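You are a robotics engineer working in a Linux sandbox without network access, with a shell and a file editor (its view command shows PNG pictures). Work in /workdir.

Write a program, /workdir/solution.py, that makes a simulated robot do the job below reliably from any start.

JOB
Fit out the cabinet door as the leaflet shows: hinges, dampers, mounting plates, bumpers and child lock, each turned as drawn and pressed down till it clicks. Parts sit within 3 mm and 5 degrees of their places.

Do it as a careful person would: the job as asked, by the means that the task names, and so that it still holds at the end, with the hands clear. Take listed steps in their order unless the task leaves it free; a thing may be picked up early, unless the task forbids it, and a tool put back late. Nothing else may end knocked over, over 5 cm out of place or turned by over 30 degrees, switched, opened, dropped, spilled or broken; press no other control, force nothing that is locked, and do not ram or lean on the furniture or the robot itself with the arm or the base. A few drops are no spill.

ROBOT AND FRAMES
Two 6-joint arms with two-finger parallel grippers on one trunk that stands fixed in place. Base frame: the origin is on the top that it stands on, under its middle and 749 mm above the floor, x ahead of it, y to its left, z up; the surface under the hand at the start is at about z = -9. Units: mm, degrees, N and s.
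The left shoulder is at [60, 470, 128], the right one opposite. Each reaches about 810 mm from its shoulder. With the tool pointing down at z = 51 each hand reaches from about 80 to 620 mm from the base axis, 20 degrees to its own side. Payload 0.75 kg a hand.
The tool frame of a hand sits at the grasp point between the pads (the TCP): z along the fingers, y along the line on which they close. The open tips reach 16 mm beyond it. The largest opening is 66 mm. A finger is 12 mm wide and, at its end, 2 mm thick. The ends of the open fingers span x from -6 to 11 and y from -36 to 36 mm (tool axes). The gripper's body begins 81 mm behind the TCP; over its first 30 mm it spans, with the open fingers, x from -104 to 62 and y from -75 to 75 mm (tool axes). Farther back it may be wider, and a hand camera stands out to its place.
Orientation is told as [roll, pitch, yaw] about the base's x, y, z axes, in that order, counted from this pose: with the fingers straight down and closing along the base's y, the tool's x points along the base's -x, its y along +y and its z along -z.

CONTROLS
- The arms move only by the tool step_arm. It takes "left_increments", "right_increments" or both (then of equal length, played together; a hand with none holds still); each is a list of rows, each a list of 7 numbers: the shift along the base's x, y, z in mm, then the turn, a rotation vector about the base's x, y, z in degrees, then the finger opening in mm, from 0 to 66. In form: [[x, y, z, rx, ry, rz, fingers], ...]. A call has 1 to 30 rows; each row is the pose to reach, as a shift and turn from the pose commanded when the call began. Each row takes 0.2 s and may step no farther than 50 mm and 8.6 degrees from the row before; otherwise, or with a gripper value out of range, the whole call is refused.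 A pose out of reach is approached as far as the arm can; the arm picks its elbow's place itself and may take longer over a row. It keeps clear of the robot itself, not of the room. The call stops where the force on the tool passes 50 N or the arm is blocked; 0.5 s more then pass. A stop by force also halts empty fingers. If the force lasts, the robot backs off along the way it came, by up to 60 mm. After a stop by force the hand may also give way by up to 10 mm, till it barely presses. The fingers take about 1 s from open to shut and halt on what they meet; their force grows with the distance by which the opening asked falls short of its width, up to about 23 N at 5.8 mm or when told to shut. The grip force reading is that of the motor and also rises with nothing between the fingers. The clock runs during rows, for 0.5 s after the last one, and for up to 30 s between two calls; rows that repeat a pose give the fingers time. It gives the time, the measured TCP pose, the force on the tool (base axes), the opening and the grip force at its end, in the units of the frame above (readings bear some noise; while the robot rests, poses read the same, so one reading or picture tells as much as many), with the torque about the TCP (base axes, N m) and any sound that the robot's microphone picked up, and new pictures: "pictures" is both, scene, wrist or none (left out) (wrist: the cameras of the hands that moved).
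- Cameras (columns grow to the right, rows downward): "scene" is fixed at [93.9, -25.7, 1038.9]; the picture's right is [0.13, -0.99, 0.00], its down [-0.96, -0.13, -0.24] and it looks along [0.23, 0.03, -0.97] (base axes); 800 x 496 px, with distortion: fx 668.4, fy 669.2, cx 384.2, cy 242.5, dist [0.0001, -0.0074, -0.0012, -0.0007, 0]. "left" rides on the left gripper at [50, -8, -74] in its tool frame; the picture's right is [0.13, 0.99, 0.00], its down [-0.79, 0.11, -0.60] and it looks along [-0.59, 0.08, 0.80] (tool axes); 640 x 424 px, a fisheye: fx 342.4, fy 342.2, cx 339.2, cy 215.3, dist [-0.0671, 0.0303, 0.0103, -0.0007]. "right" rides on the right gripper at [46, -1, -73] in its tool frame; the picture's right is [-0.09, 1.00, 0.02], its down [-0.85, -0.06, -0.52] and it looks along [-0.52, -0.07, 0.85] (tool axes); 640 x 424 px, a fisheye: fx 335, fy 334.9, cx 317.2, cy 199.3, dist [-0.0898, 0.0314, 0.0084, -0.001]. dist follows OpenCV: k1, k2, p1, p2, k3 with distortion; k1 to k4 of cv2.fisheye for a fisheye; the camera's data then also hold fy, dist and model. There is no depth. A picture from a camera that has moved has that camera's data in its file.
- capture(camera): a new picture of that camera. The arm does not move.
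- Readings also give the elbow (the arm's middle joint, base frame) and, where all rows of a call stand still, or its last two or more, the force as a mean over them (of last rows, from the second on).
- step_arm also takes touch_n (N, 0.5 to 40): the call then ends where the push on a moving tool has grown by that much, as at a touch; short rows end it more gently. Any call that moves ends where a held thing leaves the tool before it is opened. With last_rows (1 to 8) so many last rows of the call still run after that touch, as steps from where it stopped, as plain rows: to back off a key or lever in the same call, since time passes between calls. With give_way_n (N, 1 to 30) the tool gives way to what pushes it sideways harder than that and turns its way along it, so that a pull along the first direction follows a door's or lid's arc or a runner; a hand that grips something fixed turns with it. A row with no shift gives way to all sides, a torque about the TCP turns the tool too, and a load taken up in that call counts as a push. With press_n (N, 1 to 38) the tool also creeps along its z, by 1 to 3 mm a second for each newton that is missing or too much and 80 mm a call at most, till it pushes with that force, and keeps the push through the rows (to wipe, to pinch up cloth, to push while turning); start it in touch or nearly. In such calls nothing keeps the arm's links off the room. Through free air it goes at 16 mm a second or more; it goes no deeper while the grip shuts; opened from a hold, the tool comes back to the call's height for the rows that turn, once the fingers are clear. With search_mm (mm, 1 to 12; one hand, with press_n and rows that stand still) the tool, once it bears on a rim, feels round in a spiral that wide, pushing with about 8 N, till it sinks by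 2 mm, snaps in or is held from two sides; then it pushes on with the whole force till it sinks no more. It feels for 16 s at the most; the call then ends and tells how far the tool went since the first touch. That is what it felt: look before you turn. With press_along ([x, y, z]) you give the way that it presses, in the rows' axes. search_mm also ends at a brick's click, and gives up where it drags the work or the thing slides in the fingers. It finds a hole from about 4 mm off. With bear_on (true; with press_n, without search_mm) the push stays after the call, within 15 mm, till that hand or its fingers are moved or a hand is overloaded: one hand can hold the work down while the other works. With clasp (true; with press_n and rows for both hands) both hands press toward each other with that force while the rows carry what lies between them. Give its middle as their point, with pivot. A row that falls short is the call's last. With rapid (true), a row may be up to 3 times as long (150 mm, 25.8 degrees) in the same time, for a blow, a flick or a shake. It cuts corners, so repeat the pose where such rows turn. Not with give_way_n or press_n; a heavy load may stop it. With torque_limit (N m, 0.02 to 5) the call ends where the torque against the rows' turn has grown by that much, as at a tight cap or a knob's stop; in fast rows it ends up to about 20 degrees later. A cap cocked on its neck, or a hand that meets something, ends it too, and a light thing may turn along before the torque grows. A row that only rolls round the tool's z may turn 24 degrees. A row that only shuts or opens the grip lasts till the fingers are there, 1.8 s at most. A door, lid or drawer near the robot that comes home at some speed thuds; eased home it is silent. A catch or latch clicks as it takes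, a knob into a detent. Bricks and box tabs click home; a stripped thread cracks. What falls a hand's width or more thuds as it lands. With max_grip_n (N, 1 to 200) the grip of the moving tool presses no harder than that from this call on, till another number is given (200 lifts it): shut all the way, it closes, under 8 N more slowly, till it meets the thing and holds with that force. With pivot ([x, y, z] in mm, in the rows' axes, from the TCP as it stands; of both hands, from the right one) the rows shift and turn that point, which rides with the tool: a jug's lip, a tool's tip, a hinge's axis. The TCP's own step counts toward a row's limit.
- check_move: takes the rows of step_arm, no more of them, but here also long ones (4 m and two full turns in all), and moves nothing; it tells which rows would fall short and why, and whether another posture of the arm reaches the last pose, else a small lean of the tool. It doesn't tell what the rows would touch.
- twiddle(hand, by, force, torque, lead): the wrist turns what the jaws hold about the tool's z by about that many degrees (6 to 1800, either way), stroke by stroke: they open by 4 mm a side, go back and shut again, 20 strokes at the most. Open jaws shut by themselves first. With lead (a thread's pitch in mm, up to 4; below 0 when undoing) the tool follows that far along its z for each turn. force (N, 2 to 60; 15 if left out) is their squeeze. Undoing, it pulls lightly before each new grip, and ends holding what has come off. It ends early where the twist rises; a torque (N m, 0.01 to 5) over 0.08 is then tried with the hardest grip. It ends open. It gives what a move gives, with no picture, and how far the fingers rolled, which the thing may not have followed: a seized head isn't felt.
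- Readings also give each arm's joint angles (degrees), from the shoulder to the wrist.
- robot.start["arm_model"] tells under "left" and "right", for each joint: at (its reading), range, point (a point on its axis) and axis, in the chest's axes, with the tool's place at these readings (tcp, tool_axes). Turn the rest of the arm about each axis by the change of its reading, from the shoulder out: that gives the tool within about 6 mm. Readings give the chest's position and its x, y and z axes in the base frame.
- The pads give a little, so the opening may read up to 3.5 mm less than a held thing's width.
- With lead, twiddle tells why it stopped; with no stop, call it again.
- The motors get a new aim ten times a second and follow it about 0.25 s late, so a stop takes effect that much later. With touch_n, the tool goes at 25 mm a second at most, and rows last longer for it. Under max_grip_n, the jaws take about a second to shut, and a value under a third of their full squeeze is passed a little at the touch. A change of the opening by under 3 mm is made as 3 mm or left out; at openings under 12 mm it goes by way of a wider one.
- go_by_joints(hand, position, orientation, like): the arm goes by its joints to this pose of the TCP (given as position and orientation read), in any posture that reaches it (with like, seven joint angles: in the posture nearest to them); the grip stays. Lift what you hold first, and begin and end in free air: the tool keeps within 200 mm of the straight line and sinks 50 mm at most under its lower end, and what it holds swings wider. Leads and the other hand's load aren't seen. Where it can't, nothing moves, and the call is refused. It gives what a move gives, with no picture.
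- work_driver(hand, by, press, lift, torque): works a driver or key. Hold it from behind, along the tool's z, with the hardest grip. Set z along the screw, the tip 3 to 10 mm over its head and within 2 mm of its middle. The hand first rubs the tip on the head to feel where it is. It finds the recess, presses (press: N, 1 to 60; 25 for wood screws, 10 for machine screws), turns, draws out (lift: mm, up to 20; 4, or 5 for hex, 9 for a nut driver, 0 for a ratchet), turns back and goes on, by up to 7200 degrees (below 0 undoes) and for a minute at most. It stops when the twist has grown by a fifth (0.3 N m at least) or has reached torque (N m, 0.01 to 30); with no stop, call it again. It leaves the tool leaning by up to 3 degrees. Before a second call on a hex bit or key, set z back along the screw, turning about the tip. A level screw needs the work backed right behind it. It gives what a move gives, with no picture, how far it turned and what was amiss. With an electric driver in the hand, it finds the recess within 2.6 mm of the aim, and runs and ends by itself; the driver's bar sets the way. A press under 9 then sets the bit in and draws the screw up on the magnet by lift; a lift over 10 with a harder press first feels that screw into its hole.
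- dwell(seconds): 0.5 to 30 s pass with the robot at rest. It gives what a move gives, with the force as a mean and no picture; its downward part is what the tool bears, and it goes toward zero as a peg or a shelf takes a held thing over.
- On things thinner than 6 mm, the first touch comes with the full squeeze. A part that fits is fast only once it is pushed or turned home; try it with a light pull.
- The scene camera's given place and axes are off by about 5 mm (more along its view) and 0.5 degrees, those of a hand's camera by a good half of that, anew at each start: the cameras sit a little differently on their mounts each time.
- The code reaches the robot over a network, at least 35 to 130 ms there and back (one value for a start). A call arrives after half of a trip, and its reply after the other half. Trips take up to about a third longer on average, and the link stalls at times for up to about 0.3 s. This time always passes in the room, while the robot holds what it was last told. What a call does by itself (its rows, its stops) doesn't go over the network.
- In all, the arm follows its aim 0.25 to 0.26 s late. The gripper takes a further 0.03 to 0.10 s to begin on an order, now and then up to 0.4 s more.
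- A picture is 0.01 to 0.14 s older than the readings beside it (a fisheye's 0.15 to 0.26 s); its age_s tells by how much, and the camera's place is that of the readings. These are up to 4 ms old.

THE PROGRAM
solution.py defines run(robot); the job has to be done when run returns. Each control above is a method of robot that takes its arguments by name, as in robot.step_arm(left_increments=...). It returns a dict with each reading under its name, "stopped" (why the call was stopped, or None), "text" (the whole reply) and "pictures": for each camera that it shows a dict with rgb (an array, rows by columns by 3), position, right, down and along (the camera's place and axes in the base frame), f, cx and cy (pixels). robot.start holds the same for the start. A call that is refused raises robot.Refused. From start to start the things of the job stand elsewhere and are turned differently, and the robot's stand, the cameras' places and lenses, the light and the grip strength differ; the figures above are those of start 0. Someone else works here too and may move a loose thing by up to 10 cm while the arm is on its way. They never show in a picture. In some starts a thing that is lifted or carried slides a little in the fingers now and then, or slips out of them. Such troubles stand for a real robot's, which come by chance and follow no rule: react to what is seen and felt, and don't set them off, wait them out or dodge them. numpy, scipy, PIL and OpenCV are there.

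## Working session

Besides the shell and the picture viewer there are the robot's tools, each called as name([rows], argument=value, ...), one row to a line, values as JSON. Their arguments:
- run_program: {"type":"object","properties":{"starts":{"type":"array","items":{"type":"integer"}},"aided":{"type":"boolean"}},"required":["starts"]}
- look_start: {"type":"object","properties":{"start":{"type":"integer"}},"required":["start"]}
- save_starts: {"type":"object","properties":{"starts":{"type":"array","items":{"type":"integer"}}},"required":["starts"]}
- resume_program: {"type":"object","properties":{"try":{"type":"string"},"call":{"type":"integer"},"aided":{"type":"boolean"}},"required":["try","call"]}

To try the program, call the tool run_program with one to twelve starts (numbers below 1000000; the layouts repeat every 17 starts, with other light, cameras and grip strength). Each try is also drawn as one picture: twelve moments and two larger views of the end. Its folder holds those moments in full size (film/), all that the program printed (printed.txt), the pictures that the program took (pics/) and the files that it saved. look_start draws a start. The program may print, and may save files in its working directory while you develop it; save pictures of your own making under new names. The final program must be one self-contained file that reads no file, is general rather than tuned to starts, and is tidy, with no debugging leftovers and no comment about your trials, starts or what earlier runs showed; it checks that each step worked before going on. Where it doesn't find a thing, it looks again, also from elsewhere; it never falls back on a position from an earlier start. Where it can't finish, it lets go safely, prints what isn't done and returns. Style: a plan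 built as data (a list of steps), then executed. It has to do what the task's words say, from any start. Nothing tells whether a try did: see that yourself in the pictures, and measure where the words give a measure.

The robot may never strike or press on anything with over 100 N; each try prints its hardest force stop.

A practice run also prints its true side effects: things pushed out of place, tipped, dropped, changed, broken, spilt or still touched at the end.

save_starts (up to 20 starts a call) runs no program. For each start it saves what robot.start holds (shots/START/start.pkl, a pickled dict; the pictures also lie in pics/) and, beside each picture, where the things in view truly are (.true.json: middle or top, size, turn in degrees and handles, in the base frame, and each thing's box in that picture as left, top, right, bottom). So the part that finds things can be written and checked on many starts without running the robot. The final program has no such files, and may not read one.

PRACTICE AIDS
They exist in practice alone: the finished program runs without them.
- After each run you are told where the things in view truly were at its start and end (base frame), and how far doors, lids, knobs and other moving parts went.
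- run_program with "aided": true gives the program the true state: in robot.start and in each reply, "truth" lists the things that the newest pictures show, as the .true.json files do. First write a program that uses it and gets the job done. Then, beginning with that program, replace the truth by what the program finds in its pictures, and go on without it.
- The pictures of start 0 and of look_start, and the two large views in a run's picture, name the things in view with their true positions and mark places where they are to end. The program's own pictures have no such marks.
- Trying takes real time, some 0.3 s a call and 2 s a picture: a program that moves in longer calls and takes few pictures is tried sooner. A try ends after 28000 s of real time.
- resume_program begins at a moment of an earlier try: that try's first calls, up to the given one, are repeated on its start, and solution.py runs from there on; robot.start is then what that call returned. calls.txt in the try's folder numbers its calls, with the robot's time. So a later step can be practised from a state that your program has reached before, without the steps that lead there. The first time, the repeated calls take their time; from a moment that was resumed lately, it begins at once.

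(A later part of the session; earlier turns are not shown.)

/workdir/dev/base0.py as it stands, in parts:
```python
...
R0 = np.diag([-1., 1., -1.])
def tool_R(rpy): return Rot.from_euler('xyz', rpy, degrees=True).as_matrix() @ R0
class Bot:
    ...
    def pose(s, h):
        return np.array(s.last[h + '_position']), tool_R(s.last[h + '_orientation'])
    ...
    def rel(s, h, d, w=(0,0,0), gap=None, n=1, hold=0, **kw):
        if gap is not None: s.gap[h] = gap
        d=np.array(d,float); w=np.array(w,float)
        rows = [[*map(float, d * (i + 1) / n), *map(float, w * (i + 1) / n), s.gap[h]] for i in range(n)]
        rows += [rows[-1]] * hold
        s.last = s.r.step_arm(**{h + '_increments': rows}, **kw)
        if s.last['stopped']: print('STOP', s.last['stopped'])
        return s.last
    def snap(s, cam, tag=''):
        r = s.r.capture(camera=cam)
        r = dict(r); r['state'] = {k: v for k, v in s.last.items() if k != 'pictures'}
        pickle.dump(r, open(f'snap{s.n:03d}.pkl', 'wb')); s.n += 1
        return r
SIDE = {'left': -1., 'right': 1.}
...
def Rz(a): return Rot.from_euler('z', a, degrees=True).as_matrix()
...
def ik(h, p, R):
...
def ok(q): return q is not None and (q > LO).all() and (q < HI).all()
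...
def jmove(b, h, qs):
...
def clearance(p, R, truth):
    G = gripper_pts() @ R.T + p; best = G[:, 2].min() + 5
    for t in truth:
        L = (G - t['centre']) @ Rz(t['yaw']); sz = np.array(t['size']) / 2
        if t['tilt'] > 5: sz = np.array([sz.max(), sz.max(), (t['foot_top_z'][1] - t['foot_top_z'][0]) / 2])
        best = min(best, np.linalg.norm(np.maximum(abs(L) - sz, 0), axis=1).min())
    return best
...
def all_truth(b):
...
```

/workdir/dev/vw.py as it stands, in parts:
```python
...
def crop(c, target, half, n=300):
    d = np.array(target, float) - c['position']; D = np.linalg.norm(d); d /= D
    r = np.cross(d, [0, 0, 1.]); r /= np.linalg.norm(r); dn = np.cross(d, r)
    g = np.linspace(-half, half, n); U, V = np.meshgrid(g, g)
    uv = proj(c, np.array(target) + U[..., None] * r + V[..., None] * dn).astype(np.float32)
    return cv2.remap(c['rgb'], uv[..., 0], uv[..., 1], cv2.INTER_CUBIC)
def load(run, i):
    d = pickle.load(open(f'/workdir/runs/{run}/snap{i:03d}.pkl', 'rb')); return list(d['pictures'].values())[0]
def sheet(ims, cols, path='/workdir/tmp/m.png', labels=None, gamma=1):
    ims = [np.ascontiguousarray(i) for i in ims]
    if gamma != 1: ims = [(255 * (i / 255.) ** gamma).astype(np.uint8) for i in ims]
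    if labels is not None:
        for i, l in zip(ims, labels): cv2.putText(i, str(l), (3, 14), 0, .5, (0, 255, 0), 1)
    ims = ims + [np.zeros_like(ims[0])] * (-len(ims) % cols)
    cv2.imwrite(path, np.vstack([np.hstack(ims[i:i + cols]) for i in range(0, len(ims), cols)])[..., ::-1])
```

View /workdir/tmp/m.png

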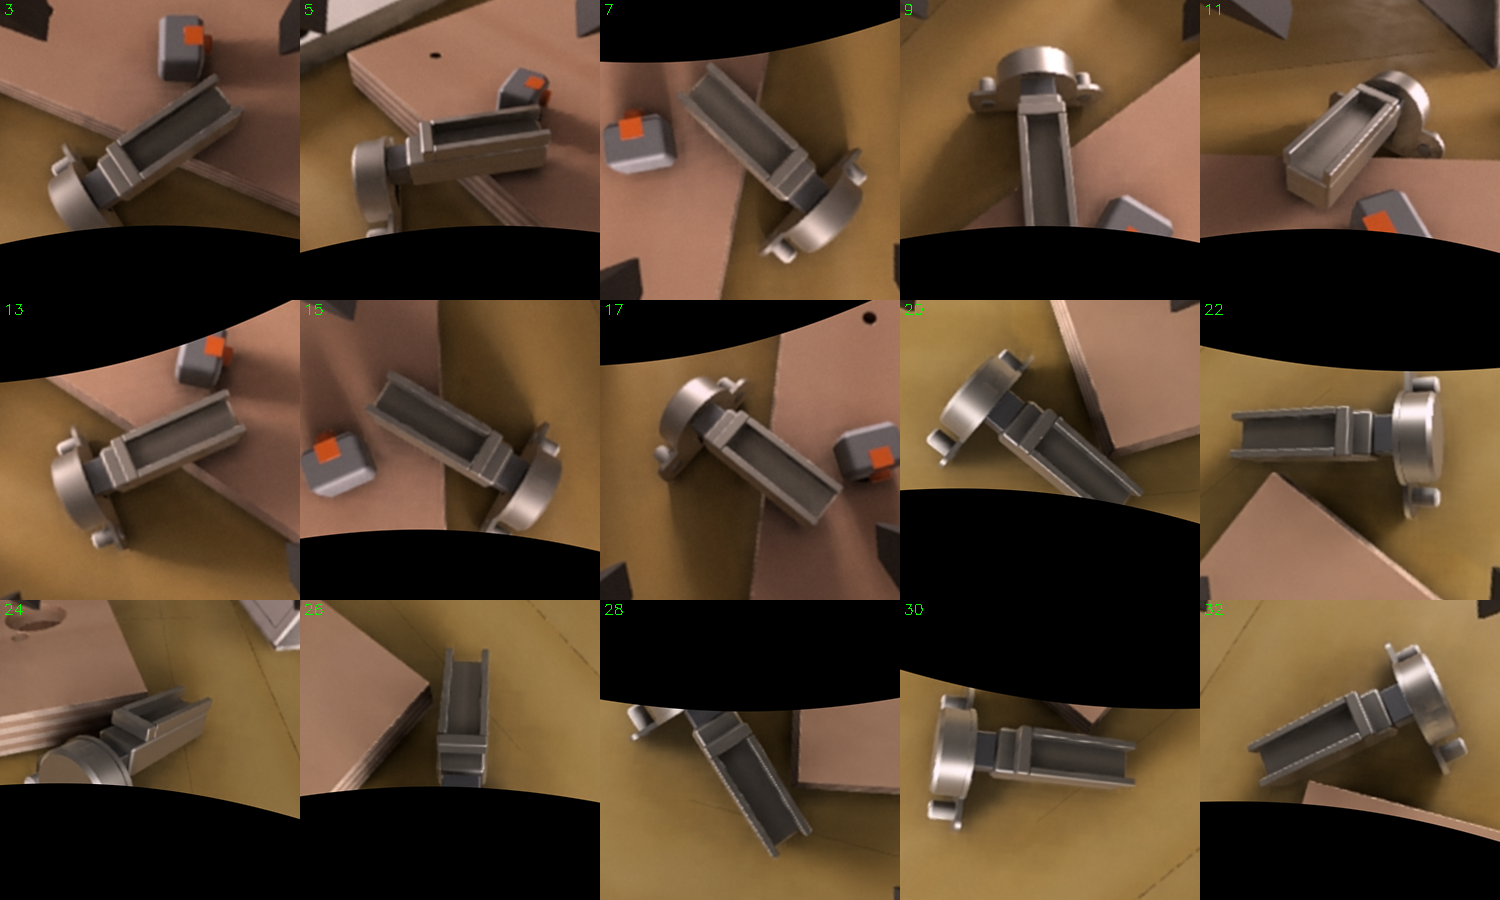

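View /workdir/tmp/m2.png

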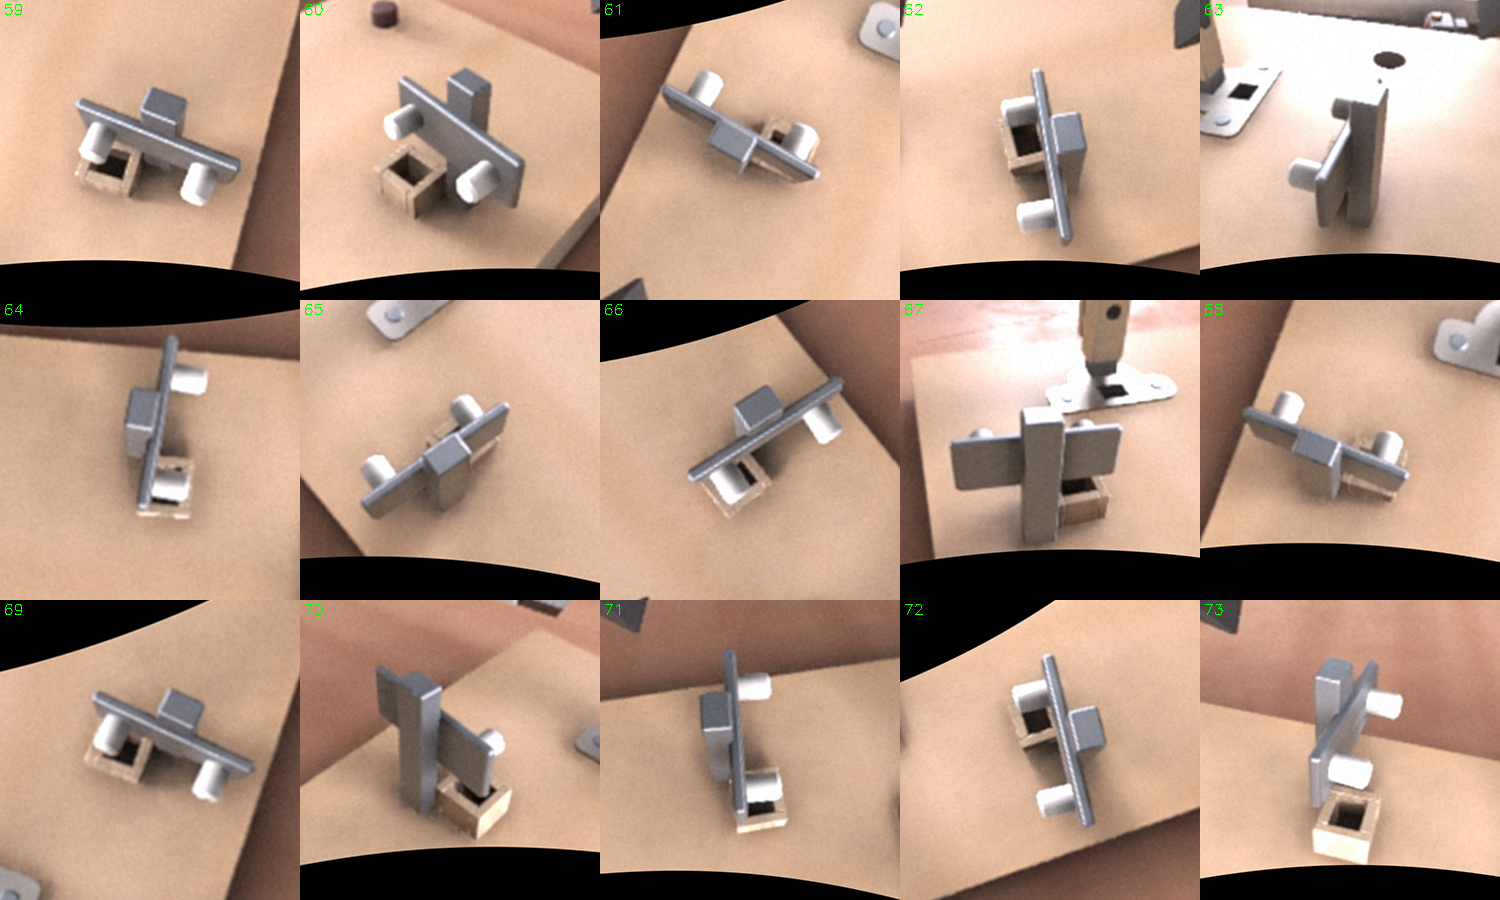

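View /workdir/tmp/m3.png

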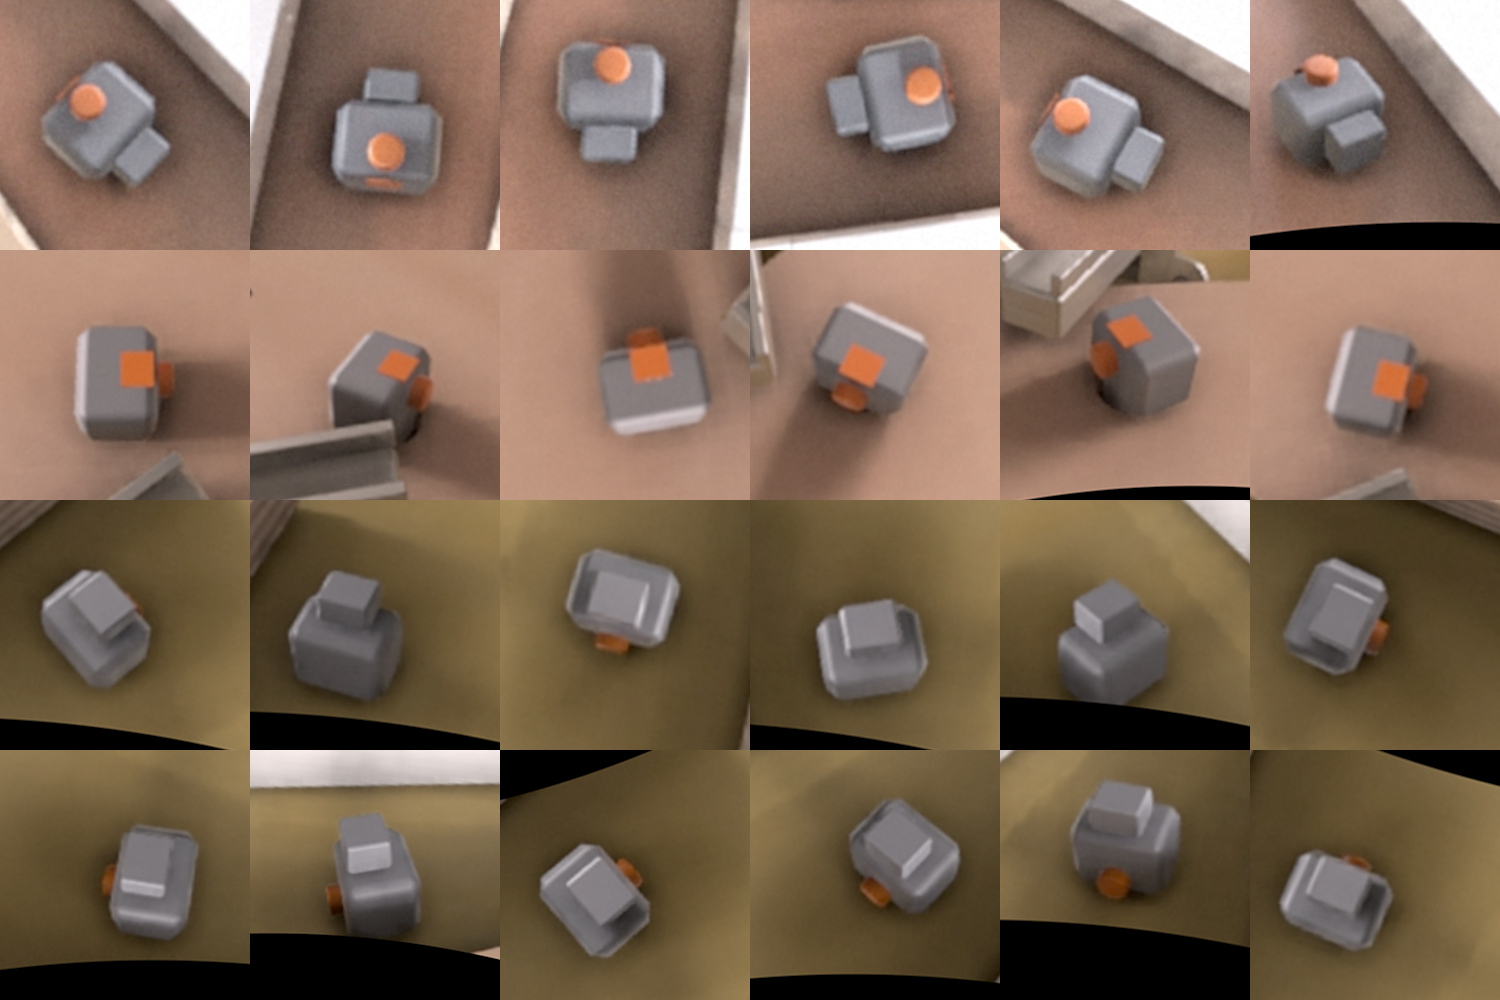

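```bash
cd /workdir/dev; python3 -c "
from vw import *
sheet([crop(load('005_start2',i),[227,225,18],22,250) for i in range(90,102,2)]+[crop(load('005_start14',i),[158,-274,6],22,250) for i in range(122,134,2)]+[crop(load('005_start2',i),[211,-338,35],42,250) for i in range(124,136,2)]+[crop(load('005_start14',i),[135,-321,12],42,250) for i in range(139,151,2)],6,'../tmp/m3.png',gamma=.7)
a=load('005_start2',8)['rgb'][::-1,::-1]; b=load('005_start2',6)['rgb'][::-1,::-1];c=load('005_start2',5)['rgb'][::-1,::-1]
sheet([cv2.resize(a[195:355,225:400],None,fx=4.5,fy=4.5,interpolation=cv2.INTER_LANCZOS4),cv2.resize(c[230:390,95:270],None,fx=4.5,fy=4.5,interpolation=cv2.INTER_LANCZOS4)],2,gamma=.7)
"
```

```text
(no output)
```

View /workdir/tmp/m3.png

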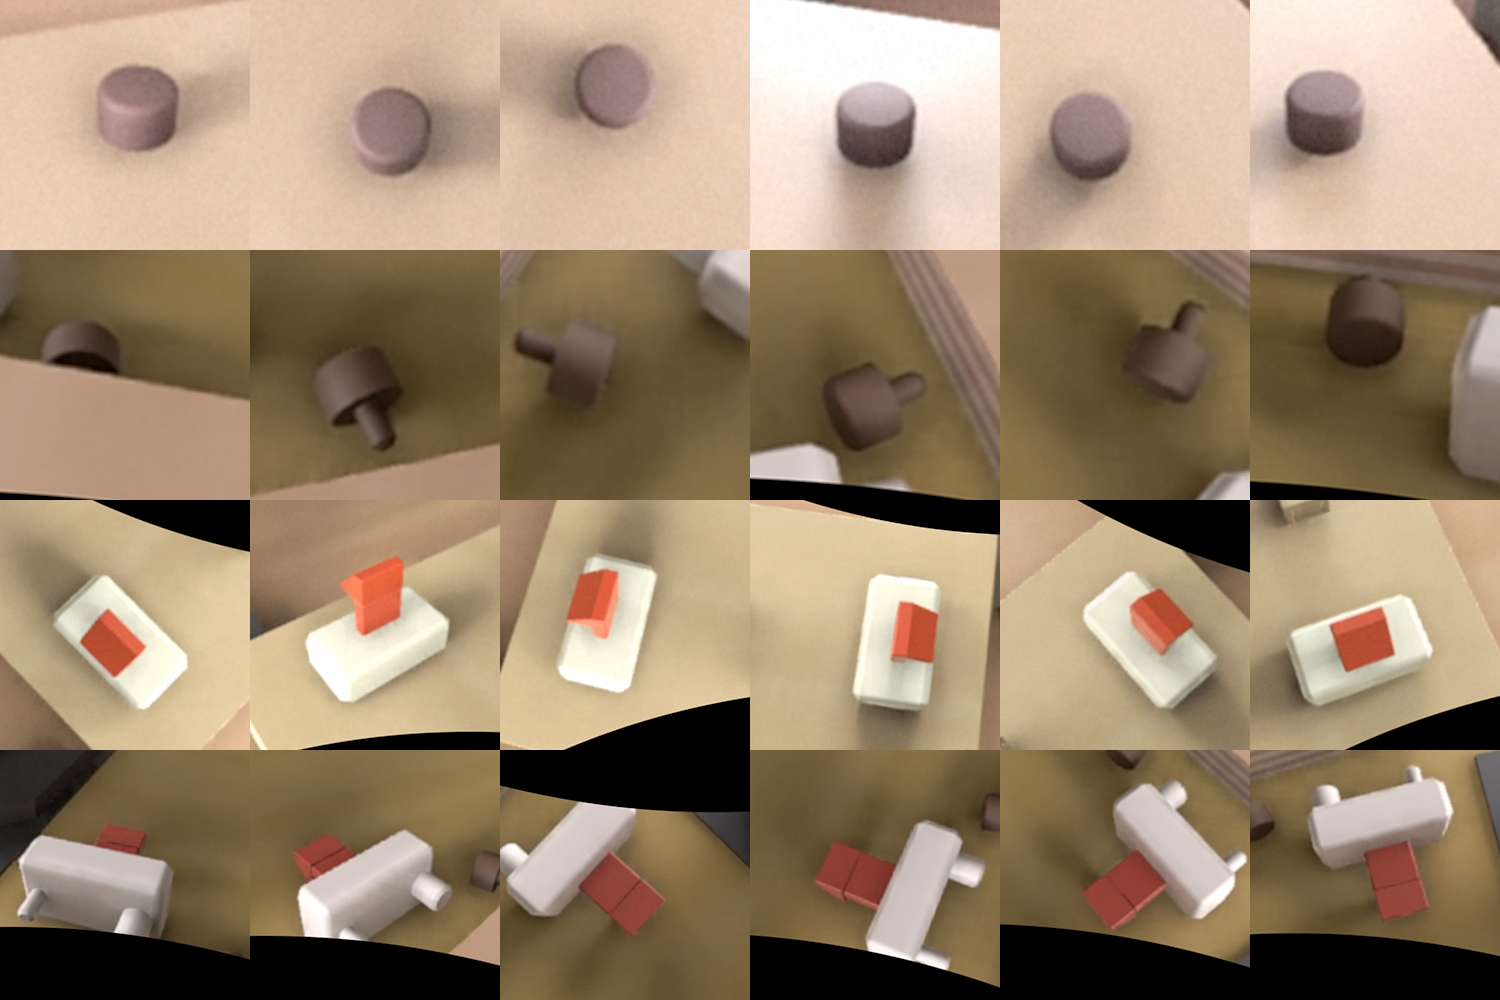

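View /workdir/tmp/m.png

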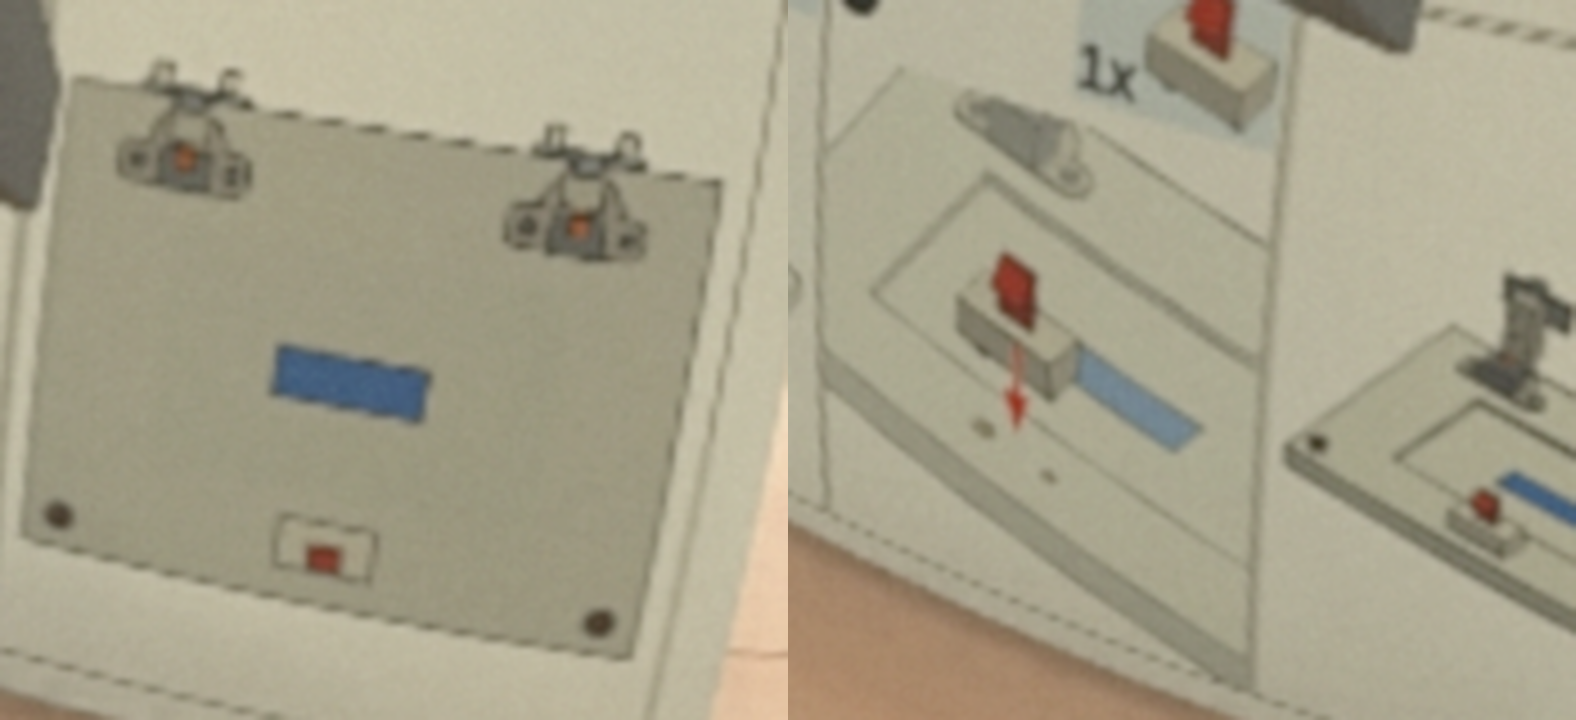

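```bash
cd /workdir && cat dev/base0.py > solution.py; cat >> solution.py <<'EOF'
def run(robot):
    t0=time.time()
    b = Bot(robot)
    T = all_truth(b)
    door=[t for t in T if 'bored' in t['name']][0]
    T.append(dict(centre=[640,0,100],size=[200,800,300],yaw=0,tilt=0))
    rng=np.random.default_rng(1)
    for h in ('left','right'):
        views=[]
        while len(views)<60:
            c=np.array(door['centre'])+[rng.uniform(-60,60),rng.uniform(-60,60),10]
            R=Rz(rng.uniform(-180,180))@tool_R([rng.uniform(-25,25),rng.uniform(-30,45),0])
            d=rng.uniform(60,200)
            p=c-R@np.array([50-(d+73)*0.3,0,d]); q=ik(h,p,R)
            if ok(q) and clearance(p,R,T)>35 and p[2]>70 and ok(ik(h,[p[0],p[1],max(p[2],170)],R)): views.append((q,ik(h,[p[0],p[1],max(p[2],170)],R)))
        views.sort(key=lambda v:v[0][5]+rng.uniform(-40,40))
        n0=b.n
        for q,qh in views:
            jmove(b,h,[qh,q]); b.last=b.r.dwell(seconds=0.5); b.snap(h); jmove(b,h,[qh])
        print(h,n0,b.n,time.time()-t0)
        c=np.array(door['centre']); jmove(b,h,[ik(h,c+[-40,-SIDE[h]*30,170],R0),ik(h,c+[-60,-SIDE[h]*30,60],tool_R([0,15,0]))])
        for g in (66,50,35,20,10,0,66):
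            b.rel(h,[0,0,0],gap=g,hold=3); b.snap(h); print(g,b.last[h+'_finger_gap'],b.last[h+'_grasp_force'])
        for ax in range(3):
            o=[]; p0,_=b.pose(h)
            for s in [1]*6+[-1]*10:
                d=np.zeros(3); d[ax]=s; b.rel(h,d); o.append((b.pose(h)[0]-p0)[ax])
            print(ax,np.round(o,1))
        jmove(b,h,[ik(h,c+[-40,-SIDE[h]*30,170],R0),ik(h,[300,-400*SIDE[h],250],R0)])
    print(time.time()-t0)
EOF
```

```text
(no output)
```

run_program(starts=[4,9,11], aided=true)

```text
start 4: the program ran to its end; ended at 647 s after 613 calls; force stops 0; side effects: none; picture: runs/006_start4/film.png
truly, at the start (base frame, mm): bored cabinet door middle [320.0, 14.0, 4.0], turned -88.0 degrees; cup hinge middle [336.0, 267.0, 44.0], turned -90.0 degrees; cup hinge middle [379.0, -280.0, 44.0], turned -90.0 degrees; hinge damper middle [368.0, 407.0, 2.0], turned 178.0 degrees; hinge damper middle [387.0, -177.0, 5.0], turned -18.0 degrees; mounting plate middle [283.0, 317.0, 42.0], turned 93.0 degrees; mounting plate middle [299.0, -339.0, 42.0], turned 73.0 degrees; door bumper middle [198.0, 220.0, 17.0], turned -66.0 degrees; door bumper middle [241.0, -232.0, 17.0], turned -24.0 degrees; child lock middle [311.0, -388.0, 10.0], turned -1.0 degrees; second hinge board middle [314.0, -280.0, 11.0], turned -90.0 degrees; first hinge board middle [272.0, 268.0, 11.0], turned -90.0 degrees
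truly, at the end (base frame, mm): bored cabinet door middle [320.0, 14.0, 4.0], turned -88.0 degrees; cup hinge middle [336.0, 267.0, 44.0], turned -90.0 degrees; cup hinge middle [379.0, -280.0, 44.0], turned -90.0 degrees; hinge damper middle [368.0, 407.0, 2.0], turned 178.0 degrees; hinge damper middle [387.0, -177.0, 5.0], turned -18.0 degrees; mounting plate middle [283.0, 317.0, 42.0], turned 93.0 degrees; mounting plate middle [299.0, -339.0, 42.0], turned 73.0 degrees; door bumper middle [198.0, 220.0, 17.0], turned -66.0 degrees; door bumper middle [241.0, -232.0, 17.0], turned -24.0 degrees; child lock middle [311.0, -388.0, 10.0], turned -1.0 degrees; second hinge board middle [314.0, -280.0, 11.0], turned -90.0 degrees; door leaflet middle [602.0, -21.0, 117.0], turned -90.0 degrees; first hinge board middle [272.0, 268.0, 11.0], turned -90.0 degrees
STOP stopped in row 2 (left hand): the arm was blocked; the commanded pose is now the measured one
STOP stopped in row 4 (left hand): the arm was blocked; the commanded pose is now the measured one
STOP stopped in row 5 (left hand): the arm was blocked; the commanded pose is now the measured one
STOP stopped in row 6 (left hand): the arm was blocked; the commanded pose is now the measured one
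STOP stopped in row 5 (left hand): the arm was blocked; the commanded pose is now the measured one
STOP stopped in row 16 (left hand): the arm was blocked; the commanded pose is now the measured one
STOP stopped in row 11 (left hand): the arm was blocked; the commanded pose is now the measured one
STOP stopped in row 1 (left hand): the arm was blocked; the commanded pose is now the measured one
STOP stopped in row 4 (left hand): the arm was blocked; the commanded pose is now the measured one
STOP stopped in row 9 (left hand): the arm was blocked; the commanded pose is now the measured one
STOP stopped in row 6 (left hand): the arm was blocked; the commanded pose is now the measured one
left 3 63 239.15179657936096
66 66.1 0.0
50 50.0 0.1
35 35.0 0.1
20 19.9 0.0
10 10.1 0.0
0 0.0 19.5
66 66.1 0.0
0 [0. 0. 0. 0. 0. 0. 0. 0. 0. 0. 0. 0. 0. 0. 0. 0.]
1 [0. 0. 0. 0. 0. 0. 0. 0. 0. 0. 0. 0. 0. 0. 0. 0.]
2 [ 0.   0.   0.   0.  -0.1 -0.1 -0.1 -0.1 -0.1 -0.1 -0.1 -0.1 -0.1 -0.1
 -0.1 -0.1]
STOP stopped in row 14 (left hand): the arm was blocked; the commanded pose is now the measured one
right 70 130 519.3027176856995
66 66.1 0.1
50 50.0 0.0
35 35.0 0.1
20 19.9 0.0
10 10.1 0.1
0 0.0 19.8
66 66.1 0.2
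0 [0.  1.9 2.  3.7 3.7 4.1 4.1 4.4 4.4 4.3 3.9 3.4 2.6 1.8 1.  0.3]
1 [ 0.   0.4  2.5  2.8  4.   4.   4.   4.   4.1  4.4  3.8  2.4  1.   0.4
  0.4 -1.5]
2 [-0.2 -0.1 -0.1  0.1  0.4  1.3  1.3  1.2  1.2  1.   1.   0.8  0.7 -0.2
 -0.4 -1.7]
564.3615231513977

start 9: the program ran to its end; ended at 620 s after 613 calls; force stops 0; side effects: none; picture: runs/006_start9/film.png
truly, at the start (base frame, mm): bored cabinet door middle [334.0, 38.0, 2.0], turned -83.0 degrees; cup hinge middle [387.0, 347.0, 43.0], turned -75.0 degrees; cup hinge middle [420.0, -217.0, 43.0], turned -76.0 degrees; hinge damper middle [218.0, 421.0, 2.0], turned 66.0 degrees; hinge damper middle [463.0, -140.0, 2.0], turned -7.0 degrees; mounting plate middle [312.0, 387.0, 41.0], turned 100.0 degrees; mounting plate middle [358.0, -289.0, 41.0], turned 91.0 degrees; door bumper middle [225.0, 234.0, -2.0], turned -110.0 degrees; door bumper middle [232.0, -242.0, -2.0], turned 115.0 degrees; child lock middle [237.0, -325.0, 4.0], turned 89.0 degrees; second hinge board middle [355.0, -233.0, 9.0], turned -76.0 degrees; door leaflet middle [629.0, -6.0, 123.0], turned -85.0 degrees; first hinge board middle [322.0, 330.0, 9.0], turned -75.0 degrees
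truly, at the end (base frame, mm): bored cabinet door middle [334.0, 38.0, 2.0], turned -83.0 degrees; cup hinge middle [387.0, 347.0, 43.0], turned -75.0 degrees; cup hinge middle [420.0, -217.0, 43.0], turned -76.0 degrees; hinge damper middle [218.0, 421.0, 2.0], turned 66.0 degrees; hinge damper middle [463.0, -140.0, 2.0], turned -7.0 degrees; mounting plate middle [312.0, 387.0, 41.0], turned 100.0 degrees; mounting plate middle [358.0, -289.0, 41.0], turned 91.0 degrees; door bumper middle [225.0, 234.0, -2.0], turned -110.0 degrees; door bumper middle [232.0, -242.0, -2.0], turned 115.0 degrees; child lock middle [237.0, -325.0, 4.0], turned 89.0 degrees; first hinge board middle [322.0, 330.0, 9.0], turned -75.0 degrees; second hinge board middle [355.0, -233.0, 9.0], turned -76.0 degrees
left 3 63 228.95158123970032
66 66.1 0.0
50 50.0 0.0
35 35.0 0.1
20 19.9 0.1
10 10.1 0.1
0 0.0 25.7
66 66.1 0.1
0 [0.5 1.4 2.8 3.8 4.7 5.1 5.1 5.1 5.3 5.6 5.3 5.3 4.6 3.2 1.7 0.9]
1 [ 0.9  1.9  2.3  2.9  3.4  4.3  4.3  4.3  4.4  4.4  3.   2.3  1.7  0.5
 -0.2 -2. ]
2 [ 0.   0.1  1.3  2.4  2.4  3.5  3.5  3.4  3.3  2.9  2.4  2.3  1.8  1.
  0.  -1. ]
right 70 130 507.9679756164551
66 66.1 0.0
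50 50.0 0.0
35 35.0 0.1
20 19.9 0.0
10 10.1 0.0
0 0.0 25.7
66 66.1 0.1
0 [-0.3  0.6  1.5  2.1  3.3  4.1  4.1  4.2  4.2  4.4  3.9  3.9  3.4  1.3
  0.9 -0.6]
1 [-0.1  0.   0.9  1.9  3.6  4.7  5.6  5.7  4.3  4.1  1.7  1.3 -0.4 -0.6
 -1.6 -1.9]
2 [0.5 1.9 2.2 2.3 3.1 3.1 3.1 3.1 3.1 2.9 2.4 1.9 1.4 1.4 1.4 1.3]
552.4044182300568

start 11: the program ran to its end; ended at 642 s after 614 calls; force stops 0; side effects: none; picture: runs/006_start11/film.png
truly, at the start (base frame, mm): bored cabinet door middle [292.0, 25.0, 2.0], turned -92.0 degrees; cup hinge middle [379.0, 305.0, 44.0], turned -97.0 degrees; cup hinge middle [349.0, -267.0, 44.0], turned -107.0 degrees; hinge damper middle [309.0, 445.0, 2.0], turned 18.0 degrees; hinge damper middle [161.0, -212.0, 2.0], turned -109.0 degrees; mounting plate middle [326.0, 337.0, 42.0], turned 93.0 degrees; mounting plate middle [279.0, -258.0, 42.0], turned 85.0 degrees; door bumper middle [229.0, 272.0, 16.0], turned 110.0 degrees; door bumper middle [229.0, -338.0, -2.0], turned -55.0 degrees; child lock middle [198.0, -264.0, 31.0], turned -107.0 degrees; first hinge board middle [311.0, 313.0, 10.0], turned -97.0 degrees; second hinge board middle [283.0, -247.0, 10.0], turned -107.0 degrees
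truly, at the end (base frame, mm): bored cabinet door middle [292.0, 25.0, 2.0], turned -92.0 degrees; cup hinge middle [379.0, 305.0, 44.0], turned -97.0 degrees; cup hinge middle [349.0, -267.0, 44.0], turned -107.0 degrees; hinge damper middle [309.0, 445.0, 2.0], turned 18.0 degrees; hinge damper middle [161.0, -212.0, 2.0], turned -109.0 degrees; mounting plate middle [326.0, 337.0, 42.0], turned 93.0 degrees; mounting plate middle [279.0, -258.0, 42.0], turned 85.0 degrees; door bumper middle [229.0, 272.0, 16.0], turned 110.0 degrees; door bumper middle [229.0, -338.0, -2.0], turned -55.0 degrees; child lock middle [198.0, -264.0, 31.0], turned -107.0 degrees; first hinge board middle [311.0, 313.0, 10.0], turned -97.0 degrees; second hinge board middle [283.0, -247.0, 10.0], turned -107.0 degrees
left 3 63 238.5242726802826
66 66.0 0.0
50 50.0 0.1
35 35.0 0.0
20 20.0 0.1
10 10.0 0.1
0 0.0 23.4
66 65.5 0.1
0 [0.  0.3 1.1 1.9 4.7 5.1 5.1 5.2 5.3 5.2 4.6 4.7 3.8 3.  2.  0.7]
1 [ 0.8  2.   2.6  3.6  4.6  5.4  5.6  5.6  5.4  5.6  3.9  2.6  1.1  0.4
 -0.2 -1.1]
2 [ 0.2  0.4  1.8  2.3  2.3  3.4  3.5  3.4  3.1  3.1  2.7  2.4  1.6  0.9
 -0.4 -0.7]
right 70 130 515.3960371017456
66 66.0 0.0
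50 50.0 0.1
35 35.0 0.1
20 20.0 0.1
10 10.0 0.1
0 0.0 23.0
66 66.0 0.0
0 [0.  0.  1.3 1.8 3.  4.1 4.3 4.3 4.3 4.2 4.3 4.4 4.1 4.1 3.8 2.3]
1 [ 0.   0.3  0.   1.5  2.4  3.7  3.7  4.   3.4  2.4  1.9  0.7 -0.7 -0.7
 -2.2 -2.5]
2 [0.6 1.  2.1 3.5 3.5 3.5 3.5 4.7 4.7 3.5 3.2 3.2 3.1 3.  1.3 1.2]
560.9961769580841
```

```bash
cd /workdir/dev; python3 -c "
from vw import *
for i in list(range(50,66)):
    d=pickle.load(open(f'../runs/006_start4/snap{i:03d}.pkl','rb'))['state']
    print(i,d['left_joint angles'],d['left_position'],d['left_wrist_force'])
sheet([load('006_start9',i)['rgb'] for i in (63,66,68,130,133,135)],3,gamma=.6)
"
```

```text
50 [40.7, 61.3, 0.0, 1.8, 40.1, 126.2, 112.5] [378.9, 59.2, 192.6] [1.9, -2.3, 0.8]
51 [56.3, 59.4, 0.0, 2.1, 18.4, 116.8, 146.3] [320.7, -21.7, 181.3] [5.3, -8.5, 5.8]
52 [57.0, 58.8, 0.0, 2.7, 12.7, 115.8, 146.8] [331.0, -19.7, 179.3] [-5.4, 9.3, -8.4]
53 [66.4, 56.1, 0.0, 2.1, -2.8, 121.9, 83.5] [282.8, -18.7, 204.2] [4.2, -9.9, 7.9]
54 [72.8, 55.8, 0.0, 2.1, -11.8, 120.5, 156.9] [253.0, -34.9, 210.7] [1.1, -1.7, -3.8]
55 [57.4, 55.0, 0.0, 1.2, 21.5, 118.3, 125.0] [297.4, -21.1, 229.9] [-2.1, 4.0, -2.9]
56 [64.0, 55.3, 0.0, 2.3, -2.5, 119.7, 137.5] [304.9, -14.8, 211.1] [-4.4, 7.3, -6.6]
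57 [63.5, 54.8, 0.0, 3.1, -5.4, 115.1, 137.3] [324.0, -21.4, 214.3] [0.8, 0.9, 0.7]
58 [64.5, 56.4, 0.0, 2.1, -8.2, 114.6, 135.0] [325.2, -25.6, 204.2] [5.1, -9.7, 7.4]
59 [64.3, 57.1, 0.0, 3.2, -5.6, 111.0, 134.8] [325.1, -40.0, 193.4] [-4.2, 7.0, -8.0]
60 [41.8, 56.0, 0.0, 1.6, 19.9, 120.1, 154.6] [421.8, 67.6, 216.3] [0.5, -0.2, -0.2]
61 [49.9, 57.1, 0.0, 1.9, 10.9, 117.7, 161.6] [390.4, 27.1, 198.2] [1.6, -1.3, 1.2]
62 [53.9, 57.0, 0.0, 3.4, 10.5, 109.3, 165.5] [373.6, -17.7, 195.9] [-2.1, 3.4, -5.3]
63 [60.8, 66.0, 0.0, 1.9, 11.8, 126.7, 65.2] [287.3, -4.0, 118.6] [3.9, -6.9, 4.8]
64 [60.8, 66.0, 0.0, 1.9, 11.8, 126.7, 65.2] [287.3, -4.0, 118.6] [4.0, -7.0, 4.0]
65 [60.8, 66.0, 0.0, 1.9, 11.8, 126.7, 65.2] [287.3, -4.0, 118.6] [4.5, -7.6, 5.4]
```

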